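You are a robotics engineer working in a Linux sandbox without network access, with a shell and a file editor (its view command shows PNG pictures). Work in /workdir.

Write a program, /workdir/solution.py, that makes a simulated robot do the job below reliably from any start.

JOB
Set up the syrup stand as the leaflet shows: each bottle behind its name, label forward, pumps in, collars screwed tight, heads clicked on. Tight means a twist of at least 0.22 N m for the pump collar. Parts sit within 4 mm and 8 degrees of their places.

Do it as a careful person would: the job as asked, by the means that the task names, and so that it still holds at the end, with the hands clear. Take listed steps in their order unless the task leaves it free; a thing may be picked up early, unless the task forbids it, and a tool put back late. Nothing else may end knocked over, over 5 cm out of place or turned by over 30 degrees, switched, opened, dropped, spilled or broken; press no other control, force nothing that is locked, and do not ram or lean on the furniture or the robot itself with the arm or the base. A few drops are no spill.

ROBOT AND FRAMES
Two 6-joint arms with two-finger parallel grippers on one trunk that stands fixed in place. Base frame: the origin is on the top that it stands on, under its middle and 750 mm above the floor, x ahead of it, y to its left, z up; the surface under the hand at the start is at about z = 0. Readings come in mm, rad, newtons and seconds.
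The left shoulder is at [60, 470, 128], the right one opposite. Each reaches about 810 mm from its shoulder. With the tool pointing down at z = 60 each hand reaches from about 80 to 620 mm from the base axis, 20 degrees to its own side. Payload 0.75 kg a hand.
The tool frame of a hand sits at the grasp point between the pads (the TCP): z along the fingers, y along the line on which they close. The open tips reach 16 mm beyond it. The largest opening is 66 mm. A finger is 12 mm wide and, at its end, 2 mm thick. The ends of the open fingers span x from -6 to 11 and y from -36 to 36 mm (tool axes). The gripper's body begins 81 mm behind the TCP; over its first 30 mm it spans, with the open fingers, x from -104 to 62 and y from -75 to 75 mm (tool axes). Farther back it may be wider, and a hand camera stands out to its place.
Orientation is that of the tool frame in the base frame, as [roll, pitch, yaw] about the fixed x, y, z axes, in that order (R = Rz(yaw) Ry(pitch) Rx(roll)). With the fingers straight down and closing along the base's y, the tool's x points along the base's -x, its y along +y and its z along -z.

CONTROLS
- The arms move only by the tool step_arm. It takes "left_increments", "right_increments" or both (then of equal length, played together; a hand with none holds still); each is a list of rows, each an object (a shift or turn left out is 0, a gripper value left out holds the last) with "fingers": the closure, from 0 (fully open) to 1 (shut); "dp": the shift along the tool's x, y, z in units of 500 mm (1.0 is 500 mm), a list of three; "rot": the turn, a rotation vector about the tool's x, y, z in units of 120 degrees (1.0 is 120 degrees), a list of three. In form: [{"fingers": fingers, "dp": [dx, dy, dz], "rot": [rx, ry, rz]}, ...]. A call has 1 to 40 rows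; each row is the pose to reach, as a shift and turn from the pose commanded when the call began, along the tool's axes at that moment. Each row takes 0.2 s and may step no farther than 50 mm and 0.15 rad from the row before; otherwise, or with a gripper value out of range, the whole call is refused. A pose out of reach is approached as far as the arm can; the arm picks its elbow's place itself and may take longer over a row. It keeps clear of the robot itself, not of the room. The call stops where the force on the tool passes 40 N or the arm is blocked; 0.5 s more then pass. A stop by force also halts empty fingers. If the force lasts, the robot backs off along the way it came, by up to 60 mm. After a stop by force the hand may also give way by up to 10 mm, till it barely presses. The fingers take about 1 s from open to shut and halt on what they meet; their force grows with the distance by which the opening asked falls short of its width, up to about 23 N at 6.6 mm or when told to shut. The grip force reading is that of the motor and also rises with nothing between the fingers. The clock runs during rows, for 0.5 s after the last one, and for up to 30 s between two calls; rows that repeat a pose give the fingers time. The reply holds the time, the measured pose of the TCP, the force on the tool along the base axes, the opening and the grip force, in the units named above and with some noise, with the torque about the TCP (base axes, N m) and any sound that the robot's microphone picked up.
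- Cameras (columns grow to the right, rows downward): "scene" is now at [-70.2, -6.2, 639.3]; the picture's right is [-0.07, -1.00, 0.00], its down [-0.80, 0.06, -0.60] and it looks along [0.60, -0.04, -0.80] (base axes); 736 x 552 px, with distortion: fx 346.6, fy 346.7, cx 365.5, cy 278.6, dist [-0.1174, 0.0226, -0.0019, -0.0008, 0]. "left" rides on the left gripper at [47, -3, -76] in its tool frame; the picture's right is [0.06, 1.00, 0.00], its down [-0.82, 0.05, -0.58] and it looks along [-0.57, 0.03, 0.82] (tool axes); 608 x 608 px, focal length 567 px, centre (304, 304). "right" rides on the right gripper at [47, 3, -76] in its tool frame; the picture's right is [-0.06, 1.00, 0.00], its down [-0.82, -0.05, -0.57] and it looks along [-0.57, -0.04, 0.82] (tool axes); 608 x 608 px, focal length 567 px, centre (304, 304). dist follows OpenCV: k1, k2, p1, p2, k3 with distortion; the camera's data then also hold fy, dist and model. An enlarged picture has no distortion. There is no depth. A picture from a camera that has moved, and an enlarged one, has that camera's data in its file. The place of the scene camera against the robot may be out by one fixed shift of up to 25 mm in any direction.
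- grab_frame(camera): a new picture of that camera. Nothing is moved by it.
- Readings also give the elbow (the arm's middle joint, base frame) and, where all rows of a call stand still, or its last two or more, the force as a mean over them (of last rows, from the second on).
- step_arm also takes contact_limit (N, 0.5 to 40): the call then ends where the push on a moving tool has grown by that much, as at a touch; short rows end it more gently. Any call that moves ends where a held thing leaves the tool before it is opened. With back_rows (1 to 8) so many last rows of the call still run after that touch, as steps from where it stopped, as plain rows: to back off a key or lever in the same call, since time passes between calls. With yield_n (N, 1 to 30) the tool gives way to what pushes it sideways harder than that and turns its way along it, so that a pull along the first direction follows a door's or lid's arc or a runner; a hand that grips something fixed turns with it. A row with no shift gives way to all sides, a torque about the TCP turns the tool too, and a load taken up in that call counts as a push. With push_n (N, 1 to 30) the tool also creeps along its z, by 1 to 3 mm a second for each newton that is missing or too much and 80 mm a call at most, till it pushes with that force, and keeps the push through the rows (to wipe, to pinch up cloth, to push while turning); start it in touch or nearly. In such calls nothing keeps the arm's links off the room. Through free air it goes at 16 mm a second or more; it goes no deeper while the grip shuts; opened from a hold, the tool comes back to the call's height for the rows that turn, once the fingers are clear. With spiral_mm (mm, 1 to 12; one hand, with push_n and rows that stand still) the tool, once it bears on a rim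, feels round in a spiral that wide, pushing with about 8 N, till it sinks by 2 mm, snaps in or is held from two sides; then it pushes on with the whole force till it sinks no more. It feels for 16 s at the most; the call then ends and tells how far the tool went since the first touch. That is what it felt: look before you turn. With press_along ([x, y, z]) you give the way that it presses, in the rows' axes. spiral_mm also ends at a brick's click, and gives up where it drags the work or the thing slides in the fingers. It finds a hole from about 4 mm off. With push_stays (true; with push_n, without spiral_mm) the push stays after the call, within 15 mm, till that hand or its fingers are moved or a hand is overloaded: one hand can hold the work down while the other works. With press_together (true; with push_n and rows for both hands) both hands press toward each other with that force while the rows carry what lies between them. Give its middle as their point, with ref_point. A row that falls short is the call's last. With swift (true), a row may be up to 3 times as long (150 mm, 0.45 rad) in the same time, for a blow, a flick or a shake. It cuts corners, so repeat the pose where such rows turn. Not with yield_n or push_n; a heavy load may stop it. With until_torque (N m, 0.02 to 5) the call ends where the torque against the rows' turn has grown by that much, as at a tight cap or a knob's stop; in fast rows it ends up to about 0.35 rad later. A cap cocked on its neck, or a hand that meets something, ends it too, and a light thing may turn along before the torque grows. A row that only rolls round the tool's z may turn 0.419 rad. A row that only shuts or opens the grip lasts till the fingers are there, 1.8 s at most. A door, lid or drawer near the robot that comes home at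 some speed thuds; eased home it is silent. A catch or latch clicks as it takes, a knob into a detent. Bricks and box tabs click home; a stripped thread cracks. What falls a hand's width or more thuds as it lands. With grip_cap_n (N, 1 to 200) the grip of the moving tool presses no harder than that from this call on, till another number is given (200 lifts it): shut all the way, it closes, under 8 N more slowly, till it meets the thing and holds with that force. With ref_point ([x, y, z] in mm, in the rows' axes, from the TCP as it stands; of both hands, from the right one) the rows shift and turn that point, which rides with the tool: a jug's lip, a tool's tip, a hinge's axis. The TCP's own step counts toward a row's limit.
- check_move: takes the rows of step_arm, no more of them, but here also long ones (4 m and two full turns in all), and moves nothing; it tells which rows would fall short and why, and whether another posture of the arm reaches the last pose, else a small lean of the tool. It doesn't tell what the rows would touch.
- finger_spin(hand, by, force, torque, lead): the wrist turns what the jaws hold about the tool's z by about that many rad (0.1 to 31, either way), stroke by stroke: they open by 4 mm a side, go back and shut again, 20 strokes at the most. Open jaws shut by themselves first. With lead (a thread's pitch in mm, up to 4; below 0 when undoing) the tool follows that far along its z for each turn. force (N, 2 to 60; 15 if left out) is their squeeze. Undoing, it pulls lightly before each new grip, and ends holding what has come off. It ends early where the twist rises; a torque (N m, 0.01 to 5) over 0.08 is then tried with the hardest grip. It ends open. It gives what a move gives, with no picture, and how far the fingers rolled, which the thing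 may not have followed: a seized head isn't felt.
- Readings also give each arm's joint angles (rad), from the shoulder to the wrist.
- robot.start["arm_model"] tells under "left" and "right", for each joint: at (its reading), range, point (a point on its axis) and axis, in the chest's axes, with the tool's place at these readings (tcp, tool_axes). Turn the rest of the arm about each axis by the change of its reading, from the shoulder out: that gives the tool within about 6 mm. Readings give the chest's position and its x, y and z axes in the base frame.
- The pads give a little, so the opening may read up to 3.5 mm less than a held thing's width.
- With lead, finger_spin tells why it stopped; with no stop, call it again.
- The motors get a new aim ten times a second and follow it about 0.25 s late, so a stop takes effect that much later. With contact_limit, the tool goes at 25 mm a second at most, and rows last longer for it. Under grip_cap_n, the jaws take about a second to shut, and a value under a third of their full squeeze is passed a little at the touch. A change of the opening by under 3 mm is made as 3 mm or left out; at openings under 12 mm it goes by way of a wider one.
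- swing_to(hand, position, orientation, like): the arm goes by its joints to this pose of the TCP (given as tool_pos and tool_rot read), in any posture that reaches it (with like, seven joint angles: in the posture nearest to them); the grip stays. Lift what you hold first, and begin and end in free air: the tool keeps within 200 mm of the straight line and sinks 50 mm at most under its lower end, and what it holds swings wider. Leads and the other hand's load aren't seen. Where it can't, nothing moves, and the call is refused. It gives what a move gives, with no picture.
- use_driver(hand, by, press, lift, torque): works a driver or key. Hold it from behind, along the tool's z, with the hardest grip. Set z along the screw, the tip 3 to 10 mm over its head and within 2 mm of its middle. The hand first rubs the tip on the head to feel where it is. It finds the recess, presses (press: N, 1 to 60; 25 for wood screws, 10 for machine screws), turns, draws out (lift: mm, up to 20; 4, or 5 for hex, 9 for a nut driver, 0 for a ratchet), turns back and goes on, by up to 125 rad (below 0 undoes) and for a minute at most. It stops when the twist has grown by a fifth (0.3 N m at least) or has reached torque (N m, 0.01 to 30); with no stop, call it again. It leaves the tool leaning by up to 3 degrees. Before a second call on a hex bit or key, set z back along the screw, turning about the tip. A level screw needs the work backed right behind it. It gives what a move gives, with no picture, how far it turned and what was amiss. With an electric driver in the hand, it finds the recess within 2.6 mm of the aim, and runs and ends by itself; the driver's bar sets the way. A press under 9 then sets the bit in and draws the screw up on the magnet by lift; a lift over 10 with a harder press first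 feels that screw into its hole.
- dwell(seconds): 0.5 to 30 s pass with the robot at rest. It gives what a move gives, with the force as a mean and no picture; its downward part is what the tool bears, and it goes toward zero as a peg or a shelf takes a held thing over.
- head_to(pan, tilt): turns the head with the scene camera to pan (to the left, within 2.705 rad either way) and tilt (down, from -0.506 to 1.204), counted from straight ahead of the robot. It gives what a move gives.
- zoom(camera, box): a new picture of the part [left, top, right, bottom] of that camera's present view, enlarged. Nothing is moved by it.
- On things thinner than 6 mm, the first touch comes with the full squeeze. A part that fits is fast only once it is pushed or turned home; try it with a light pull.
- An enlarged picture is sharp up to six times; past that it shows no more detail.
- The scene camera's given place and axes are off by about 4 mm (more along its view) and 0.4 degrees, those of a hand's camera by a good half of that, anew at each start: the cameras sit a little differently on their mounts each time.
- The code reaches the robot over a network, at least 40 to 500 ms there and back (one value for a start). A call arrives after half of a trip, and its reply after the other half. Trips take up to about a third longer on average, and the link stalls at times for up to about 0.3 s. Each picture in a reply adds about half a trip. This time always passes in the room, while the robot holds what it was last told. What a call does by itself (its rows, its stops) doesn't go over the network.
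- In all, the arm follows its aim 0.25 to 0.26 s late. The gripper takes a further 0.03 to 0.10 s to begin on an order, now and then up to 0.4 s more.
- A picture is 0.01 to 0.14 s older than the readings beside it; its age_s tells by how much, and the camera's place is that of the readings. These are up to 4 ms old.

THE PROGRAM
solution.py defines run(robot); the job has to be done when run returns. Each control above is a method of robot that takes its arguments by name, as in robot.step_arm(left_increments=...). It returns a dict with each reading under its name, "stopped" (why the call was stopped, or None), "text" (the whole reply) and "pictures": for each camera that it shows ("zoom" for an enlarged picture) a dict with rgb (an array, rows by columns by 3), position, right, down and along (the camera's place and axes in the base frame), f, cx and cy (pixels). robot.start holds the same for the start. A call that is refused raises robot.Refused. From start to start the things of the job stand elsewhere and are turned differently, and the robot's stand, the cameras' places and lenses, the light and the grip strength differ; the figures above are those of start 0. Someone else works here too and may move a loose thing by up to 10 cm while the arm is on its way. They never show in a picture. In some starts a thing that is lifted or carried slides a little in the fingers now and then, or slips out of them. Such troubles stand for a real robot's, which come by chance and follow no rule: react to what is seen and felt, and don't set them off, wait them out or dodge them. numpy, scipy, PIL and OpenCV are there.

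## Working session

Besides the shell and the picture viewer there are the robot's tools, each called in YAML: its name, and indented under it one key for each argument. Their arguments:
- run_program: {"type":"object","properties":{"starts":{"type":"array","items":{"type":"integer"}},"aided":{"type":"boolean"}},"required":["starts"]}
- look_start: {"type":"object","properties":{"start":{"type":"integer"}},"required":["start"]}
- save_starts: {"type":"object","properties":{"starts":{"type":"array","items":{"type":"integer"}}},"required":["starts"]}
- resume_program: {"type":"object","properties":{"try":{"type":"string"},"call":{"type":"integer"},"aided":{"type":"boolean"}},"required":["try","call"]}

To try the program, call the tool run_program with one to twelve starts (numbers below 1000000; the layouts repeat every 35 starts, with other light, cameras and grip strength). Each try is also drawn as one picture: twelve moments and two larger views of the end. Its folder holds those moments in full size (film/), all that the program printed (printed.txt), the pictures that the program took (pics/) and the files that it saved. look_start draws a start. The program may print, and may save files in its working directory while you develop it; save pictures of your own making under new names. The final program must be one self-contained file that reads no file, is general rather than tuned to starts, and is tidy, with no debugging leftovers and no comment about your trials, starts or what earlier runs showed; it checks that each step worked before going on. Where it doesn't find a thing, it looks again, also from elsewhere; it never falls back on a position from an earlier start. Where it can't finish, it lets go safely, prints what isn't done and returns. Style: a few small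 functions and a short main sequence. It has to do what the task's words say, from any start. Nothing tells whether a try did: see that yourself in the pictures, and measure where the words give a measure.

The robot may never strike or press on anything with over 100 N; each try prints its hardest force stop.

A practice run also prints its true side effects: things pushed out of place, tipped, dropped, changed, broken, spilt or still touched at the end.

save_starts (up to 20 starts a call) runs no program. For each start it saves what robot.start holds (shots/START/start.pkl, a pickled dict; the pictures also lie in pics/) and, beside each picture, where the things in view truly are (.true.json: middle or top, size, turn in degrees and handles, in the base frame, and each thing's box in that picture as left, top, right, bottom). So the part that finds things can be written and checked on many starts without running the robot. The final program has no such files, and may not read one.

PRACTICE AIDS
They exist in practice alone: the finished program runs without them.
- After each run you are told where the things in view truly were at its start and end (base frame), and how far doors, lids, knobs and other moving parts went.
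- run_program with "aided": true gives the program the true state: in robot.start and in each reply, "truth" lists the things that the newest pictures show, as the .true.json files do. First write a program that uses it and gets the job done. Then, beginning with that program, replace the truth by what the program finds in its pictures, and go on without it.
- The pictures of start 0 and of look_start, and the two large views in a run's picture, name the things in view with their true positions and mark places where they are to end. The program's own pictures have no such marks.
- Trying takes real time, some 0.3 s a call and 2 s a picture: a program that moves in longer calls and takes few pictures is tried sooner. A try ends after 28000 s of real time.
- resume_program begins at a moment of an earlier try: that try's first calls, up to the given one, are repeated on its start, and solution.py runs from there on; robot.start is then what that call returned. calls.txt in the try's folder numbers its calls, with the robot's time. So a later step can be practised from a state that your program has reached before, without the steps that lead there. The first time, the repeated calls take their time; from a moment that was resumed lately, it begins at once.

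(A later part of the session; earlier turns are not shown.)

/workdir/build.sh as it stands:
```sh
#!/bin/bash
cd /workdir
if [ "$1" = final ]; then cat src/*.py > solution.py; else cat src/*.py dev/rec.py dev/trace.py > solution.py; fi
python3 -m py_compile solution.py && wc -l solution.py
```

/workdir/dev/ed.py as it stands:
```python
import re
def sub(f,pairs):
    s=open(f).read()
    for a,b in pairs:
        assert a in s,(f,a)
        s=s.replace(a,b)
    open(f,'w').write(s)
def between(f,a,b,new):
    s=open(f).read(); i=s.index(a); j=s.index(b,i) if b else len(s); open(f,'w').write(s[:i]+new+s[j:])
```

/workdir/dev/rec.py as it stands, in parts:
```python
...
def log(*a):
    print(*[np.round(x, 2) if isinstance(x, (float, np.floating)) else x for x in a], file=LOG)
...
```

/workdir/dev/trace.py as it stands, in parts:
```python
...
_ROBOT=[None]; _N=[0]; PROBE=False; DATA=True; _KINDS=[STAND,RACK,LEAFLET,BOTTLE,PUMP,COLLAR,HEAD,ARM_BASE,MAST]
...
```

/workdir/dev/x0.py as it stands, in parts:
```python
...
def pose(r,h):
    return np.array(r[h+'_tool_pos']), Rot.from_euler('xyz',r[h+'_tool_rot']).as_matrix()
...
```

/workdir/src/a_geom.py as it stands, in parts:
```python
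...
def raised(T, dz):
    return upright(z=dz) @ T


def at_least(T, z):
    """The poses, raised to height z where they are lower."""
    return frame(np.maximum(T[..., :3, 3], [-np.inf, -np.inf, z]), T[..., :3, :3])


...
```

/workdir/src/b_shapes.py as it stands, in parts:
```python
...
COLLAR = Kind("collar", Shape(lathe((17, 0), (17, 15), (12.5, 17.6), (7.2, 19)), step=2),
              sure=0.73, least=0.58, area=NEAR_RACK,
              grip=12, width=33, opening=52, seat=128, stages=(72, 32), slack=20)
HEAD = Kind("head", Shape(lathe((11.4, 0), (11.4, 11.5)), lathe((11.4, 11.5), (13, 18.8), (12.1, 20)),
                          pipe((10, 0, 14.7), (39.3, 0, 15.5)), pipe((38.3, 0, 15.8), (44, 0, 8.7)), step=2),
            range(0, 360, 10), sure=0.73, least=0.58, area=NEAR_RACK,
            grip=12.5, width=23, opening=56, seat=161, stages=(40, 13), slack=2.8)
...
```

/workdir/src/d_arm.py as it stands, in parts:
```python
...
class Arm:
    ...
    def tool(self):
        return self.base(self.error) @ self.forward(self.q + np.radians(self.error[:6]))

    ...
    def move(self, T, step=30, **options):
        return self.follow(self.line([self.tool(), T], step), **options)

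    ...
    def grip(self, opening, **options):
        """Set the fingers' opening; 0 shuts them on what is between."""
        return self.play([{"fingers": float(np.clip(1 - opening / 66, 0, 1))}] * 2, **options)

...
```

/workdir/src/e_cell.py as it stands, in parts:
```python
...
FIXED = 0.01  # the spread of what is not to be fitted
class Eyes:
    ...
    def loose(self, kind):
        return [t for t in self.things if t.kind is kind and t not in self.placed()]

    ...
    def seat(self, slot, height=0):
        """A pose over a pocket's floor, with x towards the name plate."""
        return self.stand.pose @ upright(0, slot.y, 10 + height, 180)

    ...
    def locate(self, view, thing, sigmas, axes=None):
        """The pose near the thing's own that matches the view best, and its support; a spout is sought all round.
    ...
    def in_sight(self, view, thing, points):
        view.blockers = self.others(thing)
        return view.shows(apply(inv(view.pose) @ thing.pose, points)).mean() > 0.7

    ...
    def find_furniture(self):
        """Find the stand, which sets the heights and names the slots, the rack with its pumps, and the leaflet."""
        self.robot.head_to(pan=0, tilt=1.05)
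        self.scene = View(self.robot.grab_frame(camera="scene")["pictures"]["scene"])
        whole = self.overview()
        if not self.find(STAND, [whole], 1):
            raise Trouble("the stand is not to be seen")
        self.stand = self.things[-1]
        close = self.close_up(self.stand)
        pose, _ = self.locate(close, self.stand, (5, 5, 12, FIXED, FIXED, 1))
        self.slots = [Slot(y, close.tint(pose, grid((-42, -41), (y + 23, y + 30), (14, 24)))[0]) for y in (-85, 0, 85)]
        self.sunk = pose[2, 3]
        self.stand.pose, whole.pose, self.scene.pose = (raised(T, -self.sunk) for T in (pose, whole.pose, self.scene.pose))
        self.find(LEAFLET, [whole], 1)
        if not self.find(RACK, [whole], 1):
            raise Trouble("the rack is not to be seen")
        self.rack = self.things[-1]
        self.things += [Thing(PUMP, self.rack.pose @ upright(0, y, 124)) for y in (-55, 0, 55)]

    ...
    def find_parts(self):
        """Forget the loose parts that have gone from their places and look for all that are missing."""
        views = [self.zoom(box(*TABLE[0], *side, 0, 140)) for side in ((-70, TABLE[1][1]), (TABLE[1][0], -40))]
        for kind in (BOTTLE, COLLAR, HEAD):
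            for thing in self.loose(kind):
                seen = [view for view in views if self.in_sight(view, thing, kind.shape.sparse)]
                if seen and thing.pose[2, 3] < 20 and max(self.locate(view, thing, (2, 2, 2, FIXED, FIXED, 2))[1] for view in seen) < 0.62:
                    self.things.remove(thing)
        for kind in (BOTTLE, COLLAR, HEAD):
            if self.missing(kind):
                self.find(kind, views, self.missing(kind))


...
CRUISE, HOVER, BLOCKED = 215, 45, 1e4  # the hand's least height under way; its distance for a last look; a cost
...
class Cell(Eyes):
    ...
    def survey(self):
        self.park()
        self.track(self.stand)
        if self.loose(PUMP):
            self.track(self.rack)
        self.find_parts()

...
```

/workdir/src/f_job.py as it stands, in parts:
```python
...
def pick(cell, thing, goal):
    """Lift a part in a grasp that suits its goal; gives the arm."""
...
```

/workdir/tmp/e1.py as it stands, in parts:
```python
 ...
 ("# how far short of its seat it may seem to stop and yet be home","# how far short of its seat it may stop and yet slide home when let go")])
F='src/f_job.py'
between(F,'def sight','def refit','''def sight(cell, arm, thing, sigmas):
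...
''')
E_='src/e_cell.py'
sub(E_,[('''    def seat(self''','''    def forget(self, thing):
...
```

```bash
cd /workdir; python3 - <<'E'
import sys; sys.path.insert(0,'dev')
from ed import *
sub('src/f_job.py',[('> 5.5:','> 4:')])
sub('src/e_cell.py',[('''        self.stand.pose, whole.pose, self.scene.pose = (raised(T, -self.sunk) for T in (pose, whole.pose, self.scene.pose))
''','''        self.stand.pose = raised(pose, -self.sunk)
        for view in (whole, self.scene):
            view.pose = raised(view.pose, -self.sunk)
'''),('''                seen = [view for view in views if self.in_sight(view, thing, kind.shape.sparse)]
                if seen and thing.pose[2, 3] < 20 and max(self.locate(view, thing, (2, 2, 2, FIXED, FIXED, 2))[1] for view in seen) < 0.62:
                    self.things.remove(thing)
''','''                supports = [self.locate(view, thing, (2, 2, 2, FIXED, FIXED, 2))[1] for view in views
                            if thing.pose[2, 3] < 20 and self.in_sight(view, thing, kind.shape.sparse)]
                if max(supports, default=1) < 0.62:
                    self.things.remove(thing)
''')])
E
grep -l "slipped" runs/*/printed.txt; head -c 1500 runs/033_start154/truth.txt; echo; tail -c 1200 runs/033_start154/truth.txt; grep -n '==' runs/033_start154/log.txt | sed -n '4,13p'
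```

```text
runs/026_start10/printed.txt
runs/027_start88/printed.txt
runs/029_start119/printed.txt
3 grab_frame 5.1 [{'name': 'vanilla syrup', 'centre': [336.0, 224.0, 66.0], 'size': [50.0, 50.0, 132.0], 'yaw': -73.0, 'tilt': 0, 'foot_top_z': [0.0, 132.0]}, {'name': 'dip pump', 'centre': [383.0, -255.0, 82.0], 'size': [26.0, 26.0, 152.0], 'yaw': -90.0, 'tilt': 0, 'foot_top_z': [6.0, 158.0]}, {'name': 'cherry syrup', 'centre': [355.0, 47.0, 66.0], 'size': [50.0, 50.0, 132.0], 'yaw': -68.0, 'tilt': 0, 'foot_top_z': [0.0, 132.0]}, {'name': 'dip pump', 'centre': [383.0, -310.0, 82.0], 'size': [26.0, 26.0, 152.0], 'yaw': -90.0, 'tilt': 0, 'foot_top_z': [6.0, 158.0]}, {'name': 'mint syrup', 'centre': [184.0, 108.0, 66.0], 'size': [50.0, 50.0, 132.0], 'yaw': -100.0, 'tilt': 0, 'foot_top_z': [0.0, 132.0]}, {'name': 'dip pump', 'centre': [383.0, -365.0, 82.0], 'size': [26.0, 26.0, 152.0], 'yaw': -90.0, 'tilt': 0, 'foot_top_z': [6.0, 158.0]}, {'name': 'pump collar', 'centre': [183.0, -290.0, 10.0], 'size': [34.0, 34.0, 19.0], 'yaw': -119.0, 'tilt': 0, 'foot_top_z': [0.0, 19.0]}, {'name': 'pump head', 'centre': [81.0, -280.0, 10.0], 'size': [26.0, 59.0, 20.0], 'yaw': -22.0, 'tilt': 0, 'foot_top_z': [0.0, 20.0]}, {'name': 'pump collar', 'centre': [166.0, -214.0, 10.0], 'size': [34.0, 34.0, 19.0], 'yaw': -93.0, 'tilt': 0, 'foot_top_z': [0.0, 19.0]}, {'name': 'pump head', 'centre': [194.0, -368.0, 10.0], 'size': [26.0, 59.0, 20.0], 'yaw': 12.0, 'tilt': 0, 'foot_top_z': [0.0, 20.0]}, {'name': 'pump collar', 'centre': [270.0, -273.0, 10.0], 'size': [34.0, 34.0, 19.0], 'yaw': -87.0, 'tilt'
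'size': [26.0, 59.0, 20.0], 'yaw': -91.0, 'tilt': 0, 'foot_top_z': [166.0, 186.0]}, {'name': 'pump collar', 'centre': [263.0, -81.0, 140.0], 'size': [34.0, 34.0, 19.0], 'yaw': -100.0, 'tilt': 0, 'foot_top_z': [131.0, 150.0]}, {'name': 'pump head', 'centre': [246.0, -81.0, 176.0], 'size': [26.0, 59.0, 20.0], 'yaw': -89.0, 'tilt': 1, 'foot_top_z': [166.0, 186.0]}, {'name': 'pump collar', 'centre': [263.0, -164.0, 140.0], 'size': [34.0, 34.0, 19.0], 'yaw': -112.0, 'tilt': 0, 'foot_top_z': [131.0, 150.0]}, {'name': 'pump head', 'centre': [246.0, -165.0, 176.0], 'size': [26.0, 59.0, 20.0], 'yaw': -88.0, 'tilt': 1, 'foot_top_z': [166.0, 186.0]}, {'name': 'syrup stand', 'centre': [263.0, -80.0, 17.0], 'size': [256.0, 84.0, 34.0], 'yaw': -90.0, 'tilt': 0, 'foot_top_z': [0.0, 34.0]}, {'name': 'mill case', 'centre': [313.0, 610.0, 53.0], 'size': [148.0, 148.0, 105.0], 'yaw': -90.0, 'tilt': 0, 'foot_top_z': [0.0, 105.0]}, {'name': 'domed thumb nut', 'centre': [333.0, 470.0, 10.0], 'size': [25.0, 25.0, 20.0], 'yaw': -90.0, 'tilt': 0, 'foot_top_z': [0.0, 20.0]}, {'name': 'thumb nut', 'centre': [263.0, 470.0, 9.0], 'size': [25.0, 25.0, 18.0], 'yaw': -90.0, 'tilt': 0, 'foot_top_z': [0.0, 18.0]}]
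176:== #178 t300 pump in 85
198:== #216 t355 pump in 0
220:== #256 t408 pump in -85
242:== #295 t459 collar on 85
264:== #327 t505 collar on 0
286:== #363 t552 collar on -85
308:== #398 t601 collar tight 85
336:== #441 t672 collar tight 0
363:== #482 t738 collar tight -85
391:== #522 t800 head on 85
```

```bash
cd /workdir; for r in 026_start10 027_start88 029_start119; do echo $r; grep -B7 -m1 slipped runs/$r/log.txt | sed -E 's/moved.*sup/sup/; s/ +/ /g' | cut -c1-140; grep -c PICKED <(sed '/slipped/q' runs/$r/log.txt); done
cat > tmp/x_slip.py <<'E'
def _go(c):
    for kind,h in ((COLLAR,30),(COLLAR,72),(COLLAR,72),(HEAD,25),(HEAD,40),(HEAD,40)):
        i=sum(1 for t in _done if t.kind is kind); thing=[t for t in c.loose(kind) if t not in _done][0]; _done.append(thing)
        goal=c.seat(c.slots[1],kind.seat)
        arm=pick(c,thing,goal)
        arm.move(raised(arm.tool(),h-kind.stages[0]-1),15)
        arm.grip(kind.width+5); c.robot.dwell(seconds=2); arm.load=None
        arm.move(at_least(arm.tool(),CRUISE),15)
    c.survey()
    log('TRUTH',[(t['name'],t['centre'],t['tilt']) for t in _ROBOT[0].truth if t['name'] in('pump head','pump collar')])
_done=[]
E
python3 dev/resume.py runs/033_start154 295 tmp/x_slip.py
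```

```text
026_start10
 #732 t1403 PICKED head right open 21.1 grip pt [-4.3 0.9 12.2]
 #733 t1412 travel right (237.6 -210.8 228.9 yaw 41 tilt 46)
 #734 t1412 locate o095_collar (277.2 -173.6 133.0 yaw 0 lean 0.0) sup 0.54
 #737 t1416 locate o096_collar (277.0 -176.8 131.5 yaw 0 lean 0.0) sup 0.00
 #743 t1423 creep 6 off [1.1 0.7 8.2] z/F 22.4/2 18.0/3 12.9/5 8.5/4 8.2/8 8.2/0 lat 0.7 0.6 0.6 1.6 1.3
 #746 t1425 locate o097_collar (277.2 -175.5 132.1 yaw 0 lean 0.0) sup 0.17
 #753 t1434 creep 7 off [-2.3 -1.2 -0.5] z/F 19.8/2 14.6/4 10.8/4 8.4/5 8.3/9 4.8/10 -0.5/-5 lat 0.9 0.8 1.7 2.3 2.6
!! recover #753 t1434 a head has slipped from the fingers
14
027_start88
 #82 t210 PICK bottle (377.0 108.8 -0.7 yaw -160 lean 0.0) cost 16
 #84 t223 travel left (370.8 126.3 171.4 yaw -70 tilt 20)
 #85 t223 sight H o029_bottle (375.4 109.8 0.0 yaw -160 lean 0.0) sup 0.76 ERR [-0.5 1. 0. ] yaw -1 TILT 0
 #89 t230 creep 3 off [-0.6 -1.4 0.5] z/F 16.7/3 8.1/3 0.5/4 lat 8.2 2.3 1.5
 #90 t230 sight H o030_bottle (375.4 109.0 -0.5 yaw -159 lean 0.0) sup 0.66 ERR [-0.5 0.2 -0.5] yaw -0 TILT 0
 #93 t234 settle 3 [ 0. 0.3 -1.5]
 [95 step_arm t=238] stopped in row 7 (left hand): the held thing left the tool 
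!! #95 t238 Trying again: a bottle has slipped from the fingers.
1
029_start119
 #81 t203 PICK bottle (364.6 43.8 -0.1 yaw -157 lean 0.0) cost 24
 #83 t216 travel left (347.8 65.6 168.5 yaw -52 tilt 30)
 #84 t216 sight H o030_bottle (363.7 45.8 0.2 yaw -158 lean 0.0) sup 0.70 ERR [-2.1 3.7 0.2] yaw 0 TILT 0
 #88 t222 creep 3 off [-0. 0.1 -0.3] z/F 15.3/3 6.8/0 -0.3/0 lat 9.9 5.7 0.1
 #89 t222 sight H o031_bottle (363.3 45.9 0.0 yaw -157 lean 0.0) sup 0.68 ERR [-2.5 3.8 0. ] yaw 1 TILT 0
 #90 t224 settle 1 [-0.5 0.3 -0.9]
 [92 step_arm t=228] stopped in row 7 (left hand): the held thing left the tool 
!! #92 t228 Trying again: a bottle has slipped from the fingers.
1
```

resume_program:
  try: "033_start154"
  call: 295
  aided: true

```text
start 154: the program ran to its end; ended at 635 s after 99 calls; force stops 0; side effects: none; picture: runs/034_start154/film.png
truly, at the start (base frame, mm): vanilla syrup middle [336.0, 224.0, 66.0], turned -73.0 degrees; dip pump middle [383.0, -255.0, 82.0], turned -90.0 degrees; cherry syrup middle [355.0, 47.0, 66.0], turned -68.0 degrees; dip pump middle [383.0, -310.0, 82.0], turned -90.0 degrees; mint syrup middle [184.0, 108.0, 66.0], turned -100.0 degrees; dip pump middle [383.0, -365.0, 82.0], turned -90.0 degrees; pump collar middle [183.0, -290.0, 10.0], turned -119.0 degrees; pump head middle [81.0, -280.0, 10.0], turned -22.0 degrees; pump collar middle [166.0, -214.0, 10.0], turned -93.0 degrees; pump head middle [194.0, -368.0, 10.0], turned 12.0 degrees; pump collar middle [270.0, -273.0, 10.0], turned -87.0 degrees; pump head middle [330.0, -345.0, 10.0], turned -3.0 degrees; mill case middle [313.0, 610.0, 53.0], turned -90.0 degrees; thumb nut middle [263.0, 470.0, 9.0], turned -90.0 degrees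; domed thumb nut middle [333.0, 470.0, 10.0], turned -90.0 degrees; thumb nut middle [198.0, 470.0, 9.0], turned -90.0 degrees
truly, at the end (base frame, mm): vanilla syrup middle [263.0, 6.0, 76.0], turned -90.0 degrees; dip pump middle [261.0, -163.0, 100.0], turned -90.0 degrees; cherry syrup middle [262.0, -79.0, 76.0], turned -90.0 degrees; dip pump middle [263.0, -78.0, 100.0], turned -90.0 degrees; mint syrup middle [262.0, -164.0, 76.0], turned -90.0 degrees; dip pump middle [262.0, 6.0, 100.0], turned -93.0 degrees; pump collar middle [193.0, -286.0, 10.0], turned -119.0 degrees; pump head middle [80.0, -282.0, 10.0], turned -22.0 degrees; pump collar middle [166.0, -213.0, 10.0], turned -94.0 degrees; pump head middle [153.0, -370.0, 9.0], turned -97.0 degrees; pump collar middle [271.0, -274.0, 10.0], turned -87.0 degrees; pump head middle [318.0, -347.0, 9.0], turned -77.0 degrees; mill case middle [313.0, 610.0, 53.0], turned -90.0 degrees; domed thumb nut middle [333.0, 470.0, 10.0], turned -90.0 degrees; thumb nut middle [263.0, 470.0, 9.0], turned -90.0 degrees; crank middle [391.0, 401.0, 19.0], turned -93.0 degrees
```

```bash
cd /workdir; grep -E 'TRUTH|FOUND|heard|PICKED' runs/034_start154/log.txt | cut -c1-700; tail -1 runs/034_start154/truth.txt | grep -o "{'name': 'pump head[^}]*}"; ls runs/034_start154/pics | tail -4
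```

```text
   #307 t478 PICKED collar right open 33.5 grip pt [0.1 0.5 7.6]
   #323 t506 PICKED collar right open 33.5 grip pt [0.3 0.4 8.7]
   #340 t538 PICKED collar right open 33.4 grip pt [0.1 0.4 7.2]
   #355 t564 PICKED head right open 23.2 grip pt [0.4 0.4 8.1]
   #370 t591 PICKED head right open 22.6 grip pt [0.3 0.5 6.9]
   #386 t620 PICKED head right open 23.3 grip pt [-1.2  0.4 14.4]
TRUTH [('pump collar', [193.0, -286.0, 10.0], 0), ('pump head', [80.0, -282.0, 10.0], 0), ('pump collar', [166.0, -213.0, 10.0], 0), ('pump head', [153.0, -370.0, 9.0], 85), ('pump collar', [271.0, -274.0, 10.0], 0), ('pump head', [318.0, -347.0, 9.0], 85)]
{'name': 'pump head', 'centre': [80.0, -282.0, 10.0], 'size': [26.0, 59.0, 20.0], 'yaw': -22.0, 'tilt': 0, 'foot_top_z': [0.0, 20.0]}
{'name': 'pump head', 'centre': [153.0, -370.0, 9.0], 'size': [26.0, 59.0, 20.0], 'yaw': -97.0, 'tilt': 85, 'foot_top_z': [-10.0, 28.0]}
{'name': 'pump head', 'centre': [318.0, -347.0, 9.0], 'size': [26.0, 59.0, 20.0], 'yaw': -77.0, 'tilt': 85, 'foot_top_z': [-10.0, 28.0]}
435_zoom.json
435_zoom.png
436_zoom.json
436_zoom.png
```

View /workdir/runs/034_start154/pics/436_zoom.png

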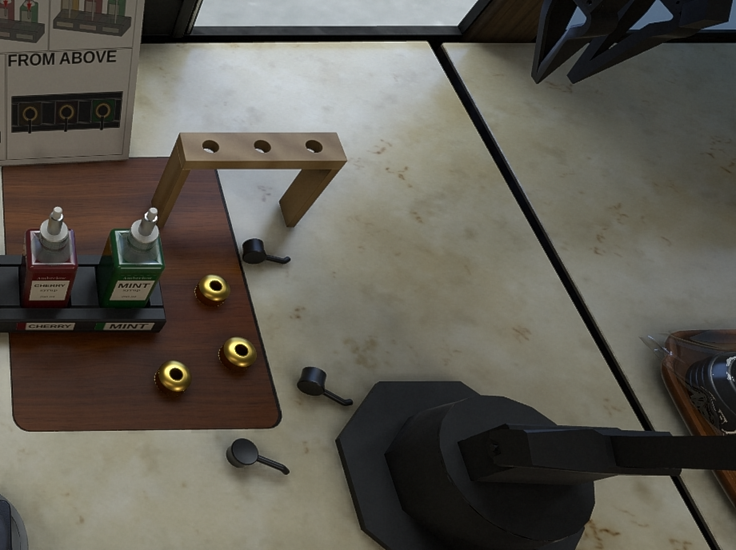

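```bash
cd /workdir; ./build.sh; awk 'length>120{print FILENAME": "FNR": "length}' src/*.py; cp -r src old/src_035
```

```text
1396 solution.py
```

run_program:
  starts: [176,178,180,182,184,186,187,188,191,192,194,195]
  aided: true

```text
start 176: the program ran to its end; ended at 1323 s after 706 calls; force stops 0; side effects: none; picture: runs/035_start176/film.png
truly, at the start (base frame, mm): vanilla syrup middle [282.0, 110.0, 66.0], turned 2.0 degrees; dip pump middle [383.0, -255.0, 82.0], turned -90.0 degrees; cherry syrup middle [377.0, 47.0, 66.0], turned -68.0 degrees; dip pump middle [383.0, -310.0, 82.0], turned -90.0 degrees; mint syrup middle [158.0, 91.0, 66.0], turned -122.0 degrees; dip pump middle [383.0, -365.0, 82.0], turned -90.0 degrees; pump collar middle [105.0, -229.0, 10.0], turned -65.0 degrees; pump head middle [152.0, -358.0, 10.0], turned 29.0 degrees; pump collar middle [166.0, -209.0, 10.0], turned -105.0 degrees; pump head middle [214.0, -353.0, 10.0], turned -7.0 degrees; pump collar middle [290.0, -267.0, 10.0], turned 77.0 degrees; pump head middle [300.0, -363.0, 10.0], turned -13.0 degrees; crank middle [391.0, 401.0, 19.0], turned -93.0 degrees; domed thumb nut middle [333.0, 470.0, 10.0], turned -90.0 degrees; mill case middle [313.0, 610.0, 53.0], turned -90.0 degrees; mill leaflet middle [567.0, 610.0, 133.0], turned -90.0 degrees
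truly, at the end (base frame, mm): vanilla syrup middle [263.0, 5.0, 76.0], turned -93.0 degrees; dip pump middle [264.0, -165.0, 100.0], turned -89.0 degrees; cherry syrup middle [263.0, -80.0, 76.0], turned -92.0 degrees; dip pump middle [263.0, 5.0, 100.0], turned -64.0 degrees; mint syrup middle [264.0, -164.0, 76.0], turned -90.0 degrees; dip pump middle [263.0, -80.0, 100.0], turned -61.0 degrees; pump collar middle [263.0, -80.0, 140.0], turned -90.0 degrees; pump head middle [246.0, -80.0, 176.0], turned -89.0 degrees; pump collar middle [263.0, 5.0, 140.0], turned -43.0 degrees; pump head middle [246.0, 5.0, 176.0], turned -91.0 degrees; pump collar middle [264.0, -164.0, 140.0], turned 39.0 degrees; pump head middle [247.0, -164.0, 176.0], turned -91.0 degrees; domed thumb nut middle [333.0, 470.0, 10.0], turned -90.0 degrees; mill case middle [313.0, 610.0, 53.0], turned -90.0 degrees; thumb nut middle [263.0, 470.0, 9.0], turned -90.0 degrees; crank middle [391.0, 401.0, 19.0], turned -93.0 degrees
Trying again: a collar is not where it should be.

start 178: the program ran to its end; ended at 1359 s after 707 calls; force stops 0; side effects: none; picture: runs/035_start178/film.png
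truly, at the start (base frame, mm): vanilla syrup middle [218.0, 273.0, 66.0], turned 101.0 degrees; dip pump middle [383.0, -205.0, 82.0], turned -90.0 degrees; cherry syrup middle [374.0, 74.0, 66.0], turned -101.0 degrees; dip pump middle [383.0, -260.0, 82.0], turned -90.0 degrees; mint syrup middle [291.0, 154.0, 66.0], turned -67.0 degrees; dip pump middle [383.0, -315.0, 82.0], turned -90.0 degrees; pump collar middle [104.0, -187.0, 10.0], turned -100.0 degrees; pump head middle [149.0, -309.0, 10.0], turned 17.0 degrees; pump collar middle [208.0, -220.0, 10.0], turned -61.0 degrees; pump head middle [234.0, -296.0, 10.0], turned 20.0 degrees; pump collar middle [325.0, -208.0, 10.0], turned 145.0 degrees; pump head middle [307.0, -362.0, 10.0], turned 66.0 degrees; crank middle [391.0, 451.0, 19.0], turned -93.0 degrees; domed thumb nut middle [333.0, 520.0, 10.0], turned -90.0 degrees; thumb nut middle [263.0, 520.0, 9.0], turned -90.0 degrees; grounds drawer middle [248.0, 409.0, 21.0], turned -86.0 degrees
truly, at the end (base frame, mm): vanilla syrup middle [262.0, 54.0, 76.0], turned -90.0 degrees; dip pump middle [263.0, -115.0, 100.0], turned -78.0 degrees; cherry syrup middle [263.0, -30.0, 76.0], turned -92.0 degrees; dip pump middle [263.0, -31.0, 100.0], turned -125.0 degrees; mint syrup middle [263.0, -115.0, 76.0], turned -92.0 degrees; dip pump middle [262.0, 54.0, 100.0], turned -38.0 degrees; pump collar middle [262.0, 54.0, 140.0], turned -51.0 degrees; pump head middle [247.0, -31.0, 176.0], turned -90.0 degrees; pump collar middle [263.0, -30.0, 140.0], turned -107.0 degrees; pump head middle [245.0, 55.0, 176.0], turned -92.0 degrees; pump collar middle [263.0, -115.0, 140.0], turned 132.0 degrees; pump head middle [247.0, -115.0, 176.0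], turned -90.0 degrees; domed thumb nut middle [333.0, 520.0, 10.0], turned -90.0 degrees; thumb nut middle [263.0, 520.0, 9.0], turned -90.0 degrees; crank middle [391.0, 451.0, 19.0], turned -93.0 degrees; mill case middle [313.0, 660.0, 53.0], turned -90.0 degrees
Trying again: the fingers missed a pump.

start 180: the program ran to its end; ended at 1130 s after 700 calls; force stops 0; side effects: none; picture: runs/035_start180/film.png
truly, at the start (base frame, mm): vanilla syrup middle [326.0, 188.0, 66.0], turned 124.0 degrees; dip pump middle [383.0, -255.0, 82.0], turned -90.0 degrees; cherry syrup middle [391.0, 51.0, 66.0], turned -119.0 degrees; dip pump middle [383.0, -310.0, 82.0], turned -90.0 degrees; mint syrup middle [242.0, 157.0, 66.0], turned -64.0 degrees; dip pump middle [383.0, -365.0, 82.0], turned -90.0 degrees; pump collar middle [158.0, -138.0, 10.0], turned -87.0 degrees; pump head middle [154.0, -373.0, 10.0], turned 0.0 degrees; pump collar middle [253.0, -298.0, 10.0], turned 1.0 degrees; pump head middle [210.0, -370.0, 10.0], turned -3.0 degrees; pump collar middle [418.0, -170.0, 10.0], turned -62.0 degrees; pump head middle [268.0, -404.0, 10.0], turned 23.0 degrees; mill case middle [313.0, 610.0, 53.0], turned -90.0 degrees; thumb nut middle [263.0, 470.0, 9.0], turned -90.0 degrees; domed thumb nut middle [333.0, 470.0, 10.0], turned -90.0 degrees; thumb nut middle [198.0, 470.0, 9.0], turned -90.0 degrees
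truly, at the end (base frame, mm): vanilla syrup middle [263.0, 5.0, 76.0], turned -92.0 degrees; dip pump middle [263.0, -165.0, 100.0], turned -97.0 degrees; cherry syrup middle [263.0, -80.0, 76.0], turned -92.0 degrees; dip pump middle [263.0, -81.0, 100.0], turned -94.0 degrees; mint syrup middle [263.0, -165.0, 76.0], turned -92.0 degrees; dip pump middle [263.0, 5.0, 100.0], turned -32.0 degrees; pump collar middle [263.0, 5.0, 140.0], turned -69.0 degrees; pump head middle [246.0, -165.0, 176.0], turned -90.0 degrees; pump collar middle [263.0, -80.0, 140.0], turned 4.0 degrees; pump head middle [246.0, -81.0, 176.0], turned -89.0 degrees; pump collar middle [263.0, -165.0, 140.0], turned -74.0 degrees; pump head middle [246.0, 5.0, 176.0], turned -90.0 degrees; mill case middle [313.0, 610.0, 53.0], turned -90.0 degrees; domed thumb nut middle [333.0, 470.0, 10.0], turned -90.0 degrees; thumb nut middle [263.0, 470.0, 9.0], turned -90.0 degrees; crank middle [391.0, 401.0, 19.0], turned -93.0 degrees

start 182: the program ran to its end; ended at 1245 s after 708 calls; force stops 0; side effects: none; picture: runs/035_start182/film.png
truly, at the start (base frame, mm): vanilla syrup middle [302.0, 189.0, 66.0], turned -91.0 degrees; dip pump middle [383.0, -255.0, 82.0], turned -90.0 degrees; cherry syrup middle [392.0, 2.0, 66.0], turned 82.0 degrees; dip pump middle [383.0, -310.0, 82.0], turned -90.0 degrees; mint syrup middle [99.0, 87.0, 66.0], turned -60.0 degrees; dip pump middle [383.0, -365.0, 82.0], turned -90.0 degrees; pump collar middle [171.0, -219.0, 10.0], turned -110.0 degrees; pump head middle [65.0, -283.0, 10.0], turned -25.0 degrees; pump collar middle [355.0, -181.0, 10.0], turned -85.0 degrees; pump head middle [189.0, -378.0, 10.0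], turned -36.0 degrees; pump collar middle [200.0, -282.0, 10.0], turned -142.0 degrees; pump head middle [307.0, -285.0, 10.0], turned -20.0 degrees; mill case middle [313.0, 610.0, 53.0], turned -90.0 degrees; thumb nut middle [263.0, 470.0, 9.0], turned -90.0 degrees; domed thumb nut middle [333.0, 470.0, 10.0], turned -90.0 degrees; thumb nut middle [198.0, 470.0, 9.0], turned -90.0 degrees
truly, at the end (base frame, mm): vanilla syrup middle [263.0, 5.0, 76.0], turned -92.0 degrees; dip pump middle [263.0, -165.0, 100.0], turned -96.0 degrees; cherry syrup middle [263.0, -80.0, 76.0], turned -92.0 degrees; dip pump middle [263.0, -80.0, 100.0], turned -62.0 degrees; mint syrup middle [263.0, -165.0, 76.0], turned -92.0 degrees; dip pump middle [263.0, 5.0, 100.0], turned -98.0 degrees; pump collar middle [263.0, -80.0, 140.0], turned -121.0 degrees; pump head middle [246.0, 5.0, 176.0], turned -90.0 degrees; pump collar middle [263.0, -165.0, 140.0], turned -36.0 degrees; pump head middle [246.0, -80.0, 176.0], turned -90.0 degrees; pump collar middle [263.0, 5.0, 140.0], turned -169.0 degrees; pump head middle [246.0, -164.0, 176.0], turned -93.0 degrees; domed thumb nut middle [333.0, 470.0, 10.0], turned -90.0 degrees; mill case middle [313.0, 610.0, 53.0], turned -90.0 degrees; thumb nut middle [263.0, 470.0, 9.0], turned -90.0 degrees; crank middle [391.0, 401.0, 19.0], turned -93.0 degrees
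Trying again: a head is not where it should be.

start 184: the program ran to its end; ended at 1320 s after 746 calls; force stops 0; side effects: none; picture: runs/035_start184/film.png
truly, at the start (base frame, mm): vanilla syrup middle [325.0, 235.0, 66.0], turned -103.0 degrees; dip pump middle [383.0, -255.0, 82.0], turned -90.0 degrees; cherry syrup middle [372.0, 76.0, 66.0], turned -107.0 degrees; dip pump middle [383.0, -310.0, 82.0], turned -90.0 degrees; mint syrup middle [121.0, 102.0, 66.0], turned -112.0 degrees; dip pump middle [383.0, -365.0, 82.0], turned -90.0 degrees; pump collar middle [124.0, -251.0, 10.0], turned -48.0 degrees; pump head middle [106.0, -330.0, 10.0], turned -4.0 degrees; pump collar middle [149.0, -169.0, 10.0], turned -91.0 degrees; pump head middle [253.0, -392.0, 10.0], turned -57.0 degrees; pump collar middle [228.0, -248.0, 10.0], turned -92.0 degrees; pump head middle [317.0, -311.0, 10.0], turned -14.0 degrees; crank middle [391.0, 401.0, 19.0], turned -93.0 degrees; domed thumb nut middle [333.0, 470.0, 10.0], turned -90.0 degrees; mill case middle [313.0, 610.0, 53.0], turned -90.0 degrees; mill leaflet middle [567.0, 610.0, 133.0], turned -90.0 degrees
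truly, at the end (base frame, mm): vanilla syrup middle [264.0, 5.0, 76.0], turned -91.0 degrees; dip pump middle [264.0, -165.0, 100.0], turned -91.0 degrees; cherry syrup middle [263.0, -80.0, 76.0], turned -91.0 degrees; dip pump middle [263.0, -80.0, 100.0], turned 107.0 degrees; mint syrup middle [264.0, -164.0, 76.0], turned -90.0 degrees; dip pump middle [264.0, 5.0, 100.0], turned -44.0 degrees; pump collar middle [264.0, 5.0, 140.0], turned -78.0 degrees; pump head middle [246.0, -80.0, 176.0], turned -90.0 degrees; pump collar middle [263.0, -80.0, 140.0], turned -109.0 degrees; pump head middle [247.0, 5.0, 176.0], turned -91.0 degrees; pump collar middle [264.0, -164.0, 140.0], turned -101.0 degrees; pump head middle [247.0, -165.0, 176.0], turned -91.0 degrees; domed thumb nut middle [333.0, 470.0, 10.0], turned -90.0 degrees; thumb nut middle [263.0, 470.0, 9.0], turned -90.0 degrees; mill case middle [313.0, 610.0, 53.0], turned -90.0 degrees; crank middle [391.0, 401.0, 19.0], turned -93.0 degrees
Trying again: a collar is not where it should be.
Trying again: a head did not point forward.

start 186: the program ran to its end; ended at 1249 s after 687 calls; force stops 0; side effects: none; picture: runs/035_start186/film.png
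truly, at the start (base frame, mm): vanilla syrup middle [285.0, 223.0, 66.0], turned -76.0 degrees; dip pump middle [383.0, -255.0, 82.0], turned -90.0 degrees; cherry syrup middle [395.0, 82.0, 66.0], turned -111.0 degrees; dip pump middle [383.0, -310.0, 82.0], turned -90.0 degrees; mint syrup middle [278.0, 116.0, 66.0], turned -117.0 degrees; dip pump middle [383.0, -365.0, 82.0], turned -90.0 degrees; pump collar middle [152.0, -203.0, 10.0], turned -121.0 degrees; pump head middle [68.0, -339.0, 10.0], turned 20.0 degrees; pump collar middle [358.0, -153.0, 10.0], turned -63.0 degrees; pump head middle [193.0, -304.0, 10.0], turned 5.0 degrees; pump collar middle [293.0, -276.0, 10.0], turned -94.0 degrees; pump head middle [321.0, -404.0, 10.0], turned -6.0 degrees; mill case middle [313.0, 610.0, 53.0], turned -90.0 degrees; thumb nut middle [263.0, 470.0, 9.0], turned -90.0 degrees; domed thumb nut middle [333.0, 470.0, 10.0], turned -90.0 degrees; thumb nut middle [198.0, 470.0, 9.0], turned -90.0 degrees
truly, at the end (base frame, mm): vanilla syrup middle [263.0, 5.0, 76.0], turned -92.0 degrees; dip pump middle [263.0, -166.0, 100.0], turned -91.0 degrees; cherry syrup middle [263.0, -80.0, 76.0], turned -92.0 degrees; dip pump middle [263.0, -79.0, 100.0], turned -31.0 degrees; mint syrup middle [263.0, -165.0, 76.0], turned -92.0 degrees; dip pump middle [263.0, 5.0, 100.0], turned -78.0 degrees; pump collar middle [263.0, 5.0, 140.0], turned -105.0 degrees; pump head middle [247.0, -80.0, 176.0], turned -89.0 degrees; pump collar middle [263.0, -80.0, 140.0], turned -133.0 degrees; pump head middle [246.0, 5.0, 176.0], turned -91.0 degrees; pump collar middle [263.0, -165.0, 140.0], turned -106.0 degrees; pump head middle [246.0, -166.0, 176.0], turned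 -89.0 degrees; mill case middle [313.0, 610.0, 53.0], turned -90.0 degrees; thumb nut middle [263.0, 470.0, 9.0], turned -90.0 degrees; domed thumb nut middle [333.0, 470.0, 10.0], turned -90.0 degrees; thumb nut middle [198.0, 470.0, 9.0], turned -90.0 degrees
Trying again: the fingers met something on their way to a head.

start 187: the program ran to its end; ended at 1182 s after 462 calls; force stops 0; side effects: none; picture: runs/035_start187/film.png
truly, at the start (base frame, mm): vanilla syrup middle [293.0, 110.0, 66.0], turned 94.0 degrees; dip pump middle [383.0, -255.0, 82.0], turned -90.0 degrees; cherry syrup middle [408.0, 82.0, 66.0], turned 5.0 degrees; dip pump middle [383.0, -310.0, 82.0], turned -90.0 degrees; mint syrup middle [200.0, 126.0, 66.0], turned -92.0 degrees; dip pump middle [383.0, -365.0, 82.0], turned -90.0 degrees; pump collar middle [87.0, -174.0, 10.0], turned -52.0 degrees; pump head middle [91.0, -302.0, 10.0], turned 20.0 degrees; pump collar middle [169.0, -253.0, 10.0], turned -64.0 degrees; pump head middle [162.0, -343.0, 10.0], turned -10.0 degrees; pump collar middle [264.0, -272.0, 10.0], turned -91.0 degrees; pump head middle [298.0, -375.0, 10.0], turned 11.0 degrees; mill case middle [313.0, 610.0, 53.0], turned -90.0 degrees; thumb nut middle [263.0, 470.0, 9.0], turned -90.0 degrees; domed thumb nut middle [333.0, 470.0, 10.0], turned -90.0 degrees; thumb nut middle [198.0, 470.0, 9.0], turned -90.0 degrees
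truly, at the end (base frame, mm): vanilla syrup middle [212.0, 105.0, 25.0], turned 94.0 degrees; dip pump middle [383.0, -255.0, 82.0], turned -90.0 degrees; cherry syrup middle [263.0, -81.0, 76.0], turned -90.0 degrees; dip pump middle [383.0, -310.0, 82.0], turned -90.0 degrees; mint syrup middle [264.0, -164.0, 76.0], turned -90.0 degrees; dip pump middle [383.0, -365.0, 82.0], turned -90.0 degrees; pump collar middle [87.0, -174.0, 10.0], turned -52.0 degrees; pump head middle [91.0, -302.0, 10.0], turned 20.0 degrees; pump collar middle [169.0, -253.0, 10.0], turned -64.0 degrees; pump head middle [162.0, -343.0, 10.0], turned -10.0 degrees; pump collar middle [264.0, -272.0, 10.0], turned -91.0 degrees; pump head middle [298.0, -375.0, 10.0], turned 11.0 degrees; mill case middle [313.0, 610.0, 53.0], turned -90.0 degrees; thumb nut middle [263.0, 470.0, 9.0], turned -90.0 degrees; domed thumb nut middle [333.0, 470.0, 10.0], turned -90.0 degrees; thumb nut middle [198.0, 470.0, 9.0], turned -90.0 degrees
Trying again: a bottle has slipped from the fingers.
Trying again: the fingers missed a bottle.
Trying again: a bottle is not where it should be.
Trying again: a bottle is not where it should be.
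Trying again: a bottle is not where it should be.
Trying again: a bottle is not where it should be.
Stopped: a bottle is not where it should be. Not done: [['pump in', 'collar on', 'collar tight', 'head on', 'head clicked'], ['pump in', 'collar on', 'collar tight', 'head on', 'head clicked'], ['bottle in', 'pump in', 'collar on', 'collar tight', 'head on', 'head clicked']]

start 188: the program ran to its end; ended at 1165 s after 726 calls; force stops 0; side effects: none; picture: runs/035_start188/film.png
truly, at the start (base frame, mm): vanilla syrup middle [269.0, 263.0, 66.0], turned -96.0 degrees; dip pump middle [383.0, -205.0, 82.0], turned -90.0 degrees; cherry syrup middle [408.0, 21.0, 66.0], turned -100.0 degrees; dip pump middle [383.0, -260.0, 82.0], turned -90.0 degrees; mint syrup middle [92.0, 114.0, 66.0], turned -107.0 degrees; dip pump middle [383.0, -315.0, 82.0], turned -90.0 degrees; pump collar middle [112.0, -238.0, 10.0], turned 159.0 degrees; pump head middle [192.0, -364.0, 10.0], turned 17.0 degrees; pump collar middle [209.0, -214.0, 10.0], turned -14.0 degrees; pump head middle [275.0, -332.0, 10.0], turned 3.0 degrees; pump collar middle [314.0, -238.0, 10.0], turned -84.0 degrees; pump head middle [327.0, -350.0, 10.0], turned -1.0 degrees; thumb nut middle [263.0, 520.0, 9.0], turned -90.0 degrees; grounds drawer middle [248.0, 409.0, 21.0], turned -86.0 degrees; domed thumb nut middle [333.0, 520.0, 10.0], turned -90.0 degrees; crank middle [391.0, 451.0, 19.0], turned -93.0 degrees
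truly, at the end (base frame, mm): vanilla syrup middle [263.0, 55.0, 76.0], turned -88.0 degrees; dip pump middle [262.0, -115.0, 100.0], turned -96.0 degrees; cherry syrup middle [262.0, -31.0, 76.0], turned -90.0 degrees; mint syrup middle [263.0, -115.0, 76.0], turned -91.0 degrees; dip pump middle [262.0, -30.0, 100.0], turned -44.0 degrees; pump collar middle [263.0, 55.0, 140.0], turned -141.0 degrees; pump head middle [246.0, 55.0, 176.0], turned -89.0 degrees; pump collar middle [262.0, -31.0, 140.0], turned -80.0 degrees; pump head middle [246.0, -31.0, 176.0], turned -90.0 degrees; pump collar middle [263.0, -115.0, 140.0], turned -94.0 degrees; pump head middle [245.0, -115.0, 176.0], turned -89.0 degrees; domed thumb nut middle [333.0, 520.0, 10.0], turned -90.0 degrees; crank middle [391.0, 451.0, 19.0], turned -93.0 degrees; thumb nut middle [263.0, 520.0, 9.0], turned -90.0 degrees; mill case middle [313.0, 660.0, 53.0], turned -90.0 degrees; grounds drawer middle [248.0, 409.0, 21.0], turned -86.0 degrees
Trying again: a head did not point forward.

start 191: the program ran to its end; ended at 1119 s after 713 calls; force stops 0; side effects: none; picture: runs/035_start191/film.png
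truly, at the start (base frame, mm): vanilla syrup middle [255.0, 253.0, 66.0], turned -101.0 degrees; dip pump middle [383.0, -205.0, 82.0], turned -90.0 degrees; cherry syrup middle [411.0, 127.0, 66.0], turned 71.0 degrees; dip pump middle [383.0, -260.0, 82.0], turned -90.0 degrees; mint syrup middle [100.0, 114.0, 66.0], turned -81.0 degrees; dip pump middle [383.0, -315.0, 82.0], turned -90.0 degrees; pump collar middle [109.0, -228.0, 10.0], turned -121.0 degrees; pump head middle [245.0, -209.0, 10.0], turned 4.0 degrees; pump collar middle [183.0, -201.0, 10.0], turned -127.0 degrees; pump head middle [183.0, -336.0, 10.0], turned -15.0 degrees; pump collar middle [353.0, -106.0, 10.0], turned -106.0 degrees; pump head middle [276.0, -355.0, 10.0], turned -33.0 degrees; thumb nut middle [263.0, 520.0, 9.0], turned -90.0 degrees; grounds drawer middle [248.0, 409.0, 21.0], turned -86.0 degrees; domed thumb nut middle [333.0, 520.0, 10.0], turned -90.0 degrees; crank middle [391.0, 451.0, 19.0], turned -93.0 degrees
truly, at the end (base frame, mm): vanilla syrup middle [262.0, 56.0, 76.0], turned -90.0 degrees; dip pump middle [263.0, -115.0, 100.0], turned -91.0 degrees; cherry syrup middle [264.0, -31.0, 76.0], turned -90.0 degrees; dip pump middle [264.0, -31.0, 100.0], turned -59.0 degrees; mint syrup middle [263.0, -115.0, 76.0], turned -91.0 degrees; dip pump middle [262.0, 55.0, 100.0], turned -110.0 degrees; pump collar middle [264.0, -31.0, 140.0], turned -81.0 degrees; pump head middle [246.0, -115.0, 176.0], turned -90.0 degrees; pump collar middle [262.0, 56.0, 140.0], turned -78.0 degrees; pump head middle [247.0, -31.0, 176.0], turned -91.0 degrees; pump collar middle [263.0, -115.0, 140.0], turned -149.0 degrees; pump head middle [246.0, 56.0, 176.0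], turned -93.0 degrees; domed thumb nut middle [333.0, 520.0, 10.0], turned -90.0 degrees; crank middle [391.0, 451.0, 19.0], turned -93.0 degrees; thumb nut middle [263.0, 520.0, 9.0], turned -90.0 degrees; grounds drawer middle [248.0, 409.0, 21.0], turned -86.0 degrees
Trying again: a collar is not where it should be.

start 192: the program ran to its end; ended at 1290 s after 691 calls; force stops 0; side effects: none; picture: runs/035_start192/film.png
truly, at the start (base frame, mm): vanilla syrup middle [294.0, 149.0, 66.0], turned -84.0 degrees; dip pump middle [383.0, -255.0, 82.0], turned -90.0 degrees; cherry syrup middle [396.0, -6.0, 66.0], turned -122.0 degrees; dip pump middle [383.0, -310.0, 82.0], turned -90.0 degrees; mint syrup middle [169.0, 123.0, 66.0], turned -166.0 degrees; dip pump middle [383.0, -365.0, 82.0], turned -90.0 degrees; pump collar middle [164.0, -156.0, 10.0], turned -53.0 degrees; pump head middle [212.0, -265.0, 10.0], turned -22.0 degrees; pump collar middle [141.0, -284.0, 10.0], turned -104.0 degrees; pump head middle [178.0, -375.0, 10.0], turned -20.0 degrees; pump collar middle [290.0, -287.0, 10.0], turned -80.0 degrees; pump head middle [311.0, -374.0, 10.0], turned 7.0 degrees; crank middle [391.0, 401.0, 19.0], turned -93.0 degrees; domed thumb nut middle [333.0, 470.0, 10.0], turned -90.0 degrees; mill case middle [313.0, 610.0, 53.0], turned -90.0 degrees; mill leaflet middle [567.0, 610.0, 133.0], turned -90.0 degrees
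truly, at the end (base frame, mm): vanilla syrup middle [263.0, 5.0, 76.0], turned -91.0 degrees; dip pump middle [263.0, -165.0, 100.0], turned -79.0 degrees; cherry syrup middle [263.0, -81.0, 76.0], turned -90.0 degrees; dip pump middle [263.0, -80.0, 100.0], turned -32.0 degrees; mint syrup middle [263.0, -165.0, 76.0], turned -90.0 degrees; dip pump middle [263.0, 5.0, 100.0], turned -45.0 degrees; pump collar middle [263.0, 5.0, 140.0], turned 25.0 degrees; pump head middle [247.0, 5.0, 176.0], turned -90.0 degrees; pump collar middle [263.0, -81.0, 140.0], turned -129.0 degrees; pump head middle [246.0, -80.0, 176.0], turned -90.0 degrees; pump collar middle [263.0, -165.0, 140.0], turned -133.0 degrees; pump head middle [246.0, -165.0, 176.0], turned -91.0 degrees; mill case middle [313.0, 610.0, 53.0], turned -90.0 degrees; domed thumb nut middle [333.0, 470.0, 10.0], turned -90.0 degrees; thumb nut middle [263.0, 470.0, 9.0], turned -90.0 degrees; crank middle [391.0, 401.0, 19.0], turned -93.0 degrees

start 194: the program ran to its end; ended at 1178 s after 685 calls; force stops 0; side effects: none; picture: runs/035_start194/film.png
truly, at the start (base frame, mm): vanilla syrup middle [380.0, 189.0, 66.0], turned -21.0 degrees; dip pump middle [383.0, -255.0, 82.0], turned -90.0 degrees; cherry syrup middle [387.0, 69.0, 66.0], turned -66.0 degrees; dip pump middle [383.0, -310.0, 82.0], turned -90.0 degrees; mint syrup middle [133.0, 30.0, 66.0], turned -125.0 degrees; dip pump middle [383.0, -365.0, 82.0], turned -90.0 degrees; pump collar middle [97.0, -231.0, 10.0], turned -54.0 degrees; pump head middle [183.0, -350.0, 10.0], turned 5.0 degrees; pump collar middle [171.0, -198.0, 10.0], turned -97.0 degrees; pump head middle [129.0, -325.0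, 10.0], turned 2.0 degrees; pump collar middle [352.0, -175.0, 10.0], turned -61.0 degrees; pump head middle [283.0, -359.0, 10.0], turned 81.0 degrees; crank middle [391.0, 401.0, 19.0], turned -93.0 degrees; domed thumb nut middle [333.0, 470.0, 10.0], turned -90.0 degrees; mill case middle [313.0, 610.0, 53.0], turned -90.0 degrees; mill leaflet middle [567.0, 610.0, 133.0], turned -90.0 degrees
truly, at the end (base frame, mm): vanilla syrup middle [263.0, 5.0, 76.0], turned -93.0 degrees; dip pump middle [264.0, -165.0, 100.0], turned -90.0 degrees; cherry syrup middle [264.0, -79.0, 76.0], turned -91.0 degrees; dip pump middle [262.0, 5.0, 100.0], turned -49.0 degrees; mint syrup middle [264.0, -165.0, 76.0], turned -91.0 degrees; dip pump middle [264.0, -80.0, 100.0], turned -62.0 degrees; pump collar middle [263.0, 5.0, 140.0], turned -46.0 degrees; pump head middle [246.0, 5.0, 176.0], turned -91.0 degrees; pump collar middle [264.0, -79.0, 140.0], turned -107.0 degrees; pump head middle [247.0, -165.0, 176.0], turned -90.0 degrees; pump collar middle [264.0, -165.0, 140.0], turned -45.0 degrees; pump head middle [247.0, -80.0, 176.0], turned -89.0 degrees; mill case middle [313.0, 610.0, 53.0], turned -90.0 degrees; domed thumb nut middle [333.0, 470.0, 10.0], turned -90.0 degrees; thumb nut middle [263.0, 470.0, 9.0], turned -90.0 degrees; thumb nut middle [198.0, 470.0, 9.0], turned -90.0 degrees

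start 195: the program ran to its end; ended at 995 s after 670 calls; force stops 0; side effects: none; picture: runs/035_start195/film.png
truly, at the start (base frame, mm): vanilla syrup middle [258.0, 182.0, 66.0], turned -80.0 degrees; dip pump middle [383.0, -255.0, 82.0], turned -90.0 degrees; cherry syrup middle [382.0, -6.0, 66.0], turned -126.0 degrees; dip pump middle [383.0, -310.0, 82.0], turned -90.0 degrees; mint syrup middle [152.0, 57.0, 66.0], turned -117.0 degrees; dip pump middle [383.0, -365.0, 82.0], turned -90.0 degrees; pump collar middle [113.0, -188.0, 10.0], turned 55.0 degrees; pump head middle [122.0, -342.0, 10.0], turned 16.0 degrees; pump collar middle [357.0, -180.0, 10.0], turned -88.0 degrees; pump head middle [242.0, -378.0, 10.0], turned 28.0 degrees; pump collar middle [418.0, -146.0, 10.0], turned 67.0 degrees; pump head middle [240.0, -292.0, 10.0], turned -27.0 degrees; mill case middle [313.0, 610.0, 53.0], turned -90.0 degrees; thumb nut middle [263.0, 470.0, 9.0], turned -90.0 degrees; domed thumb nut middle [333.0, 470.0, 10.0], turned -90.0 degrees; thumb nut middle [198.0, 470.0, 9.0], turned -90.0 degrees
truly, at the end (base frame, mm): vanilla syrup middle [263.0, 5.0, 76.0], turned -92.0 degrees; dip pump middle [263.0, -165.0, 100.0], turned -93.0 degrees; cherry syrup middle [263.0, -80.0, 76.0], turned -92.0 degrees; dip pump middle [263.0, -80.0, 100.0], turned -48.0 degrees; mint syrup middle [263.0, -165.0, 76.0], turned -92.0 degrees; dip pump middle [263.0, 5.0, 100.0], turned -58.0 degrees; pump collar middle [263.0, 5.0, 140.0], turned 74.0 degrees; pump head middle [246.0, -164.0, 176.0], turned -90.0 degrees; pump collar middle [263.0, -165.0, 140.0], turned -176.0 degrees; pump head middle [247.0, 5.0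, 176.0], turned -91.0 degrees; pump collar middle [263.0, -80.0, 140.0], turned 55.0 degrees; pump head middle [246.0, -81.0, 176.0], turned -89.0 degrees; mill case middle [313.0, 610.0, 53.0], turned -90.0 degrees; domed thumb nut middle [333.0, 470.0, 10.0], turned -90.0 degrees; thumb nut middle [263.0, 470.0, 9.0], turned -90.0 degrees; crank middle [391.0, 401.0, 19.0], turned -93.0 degrees
```

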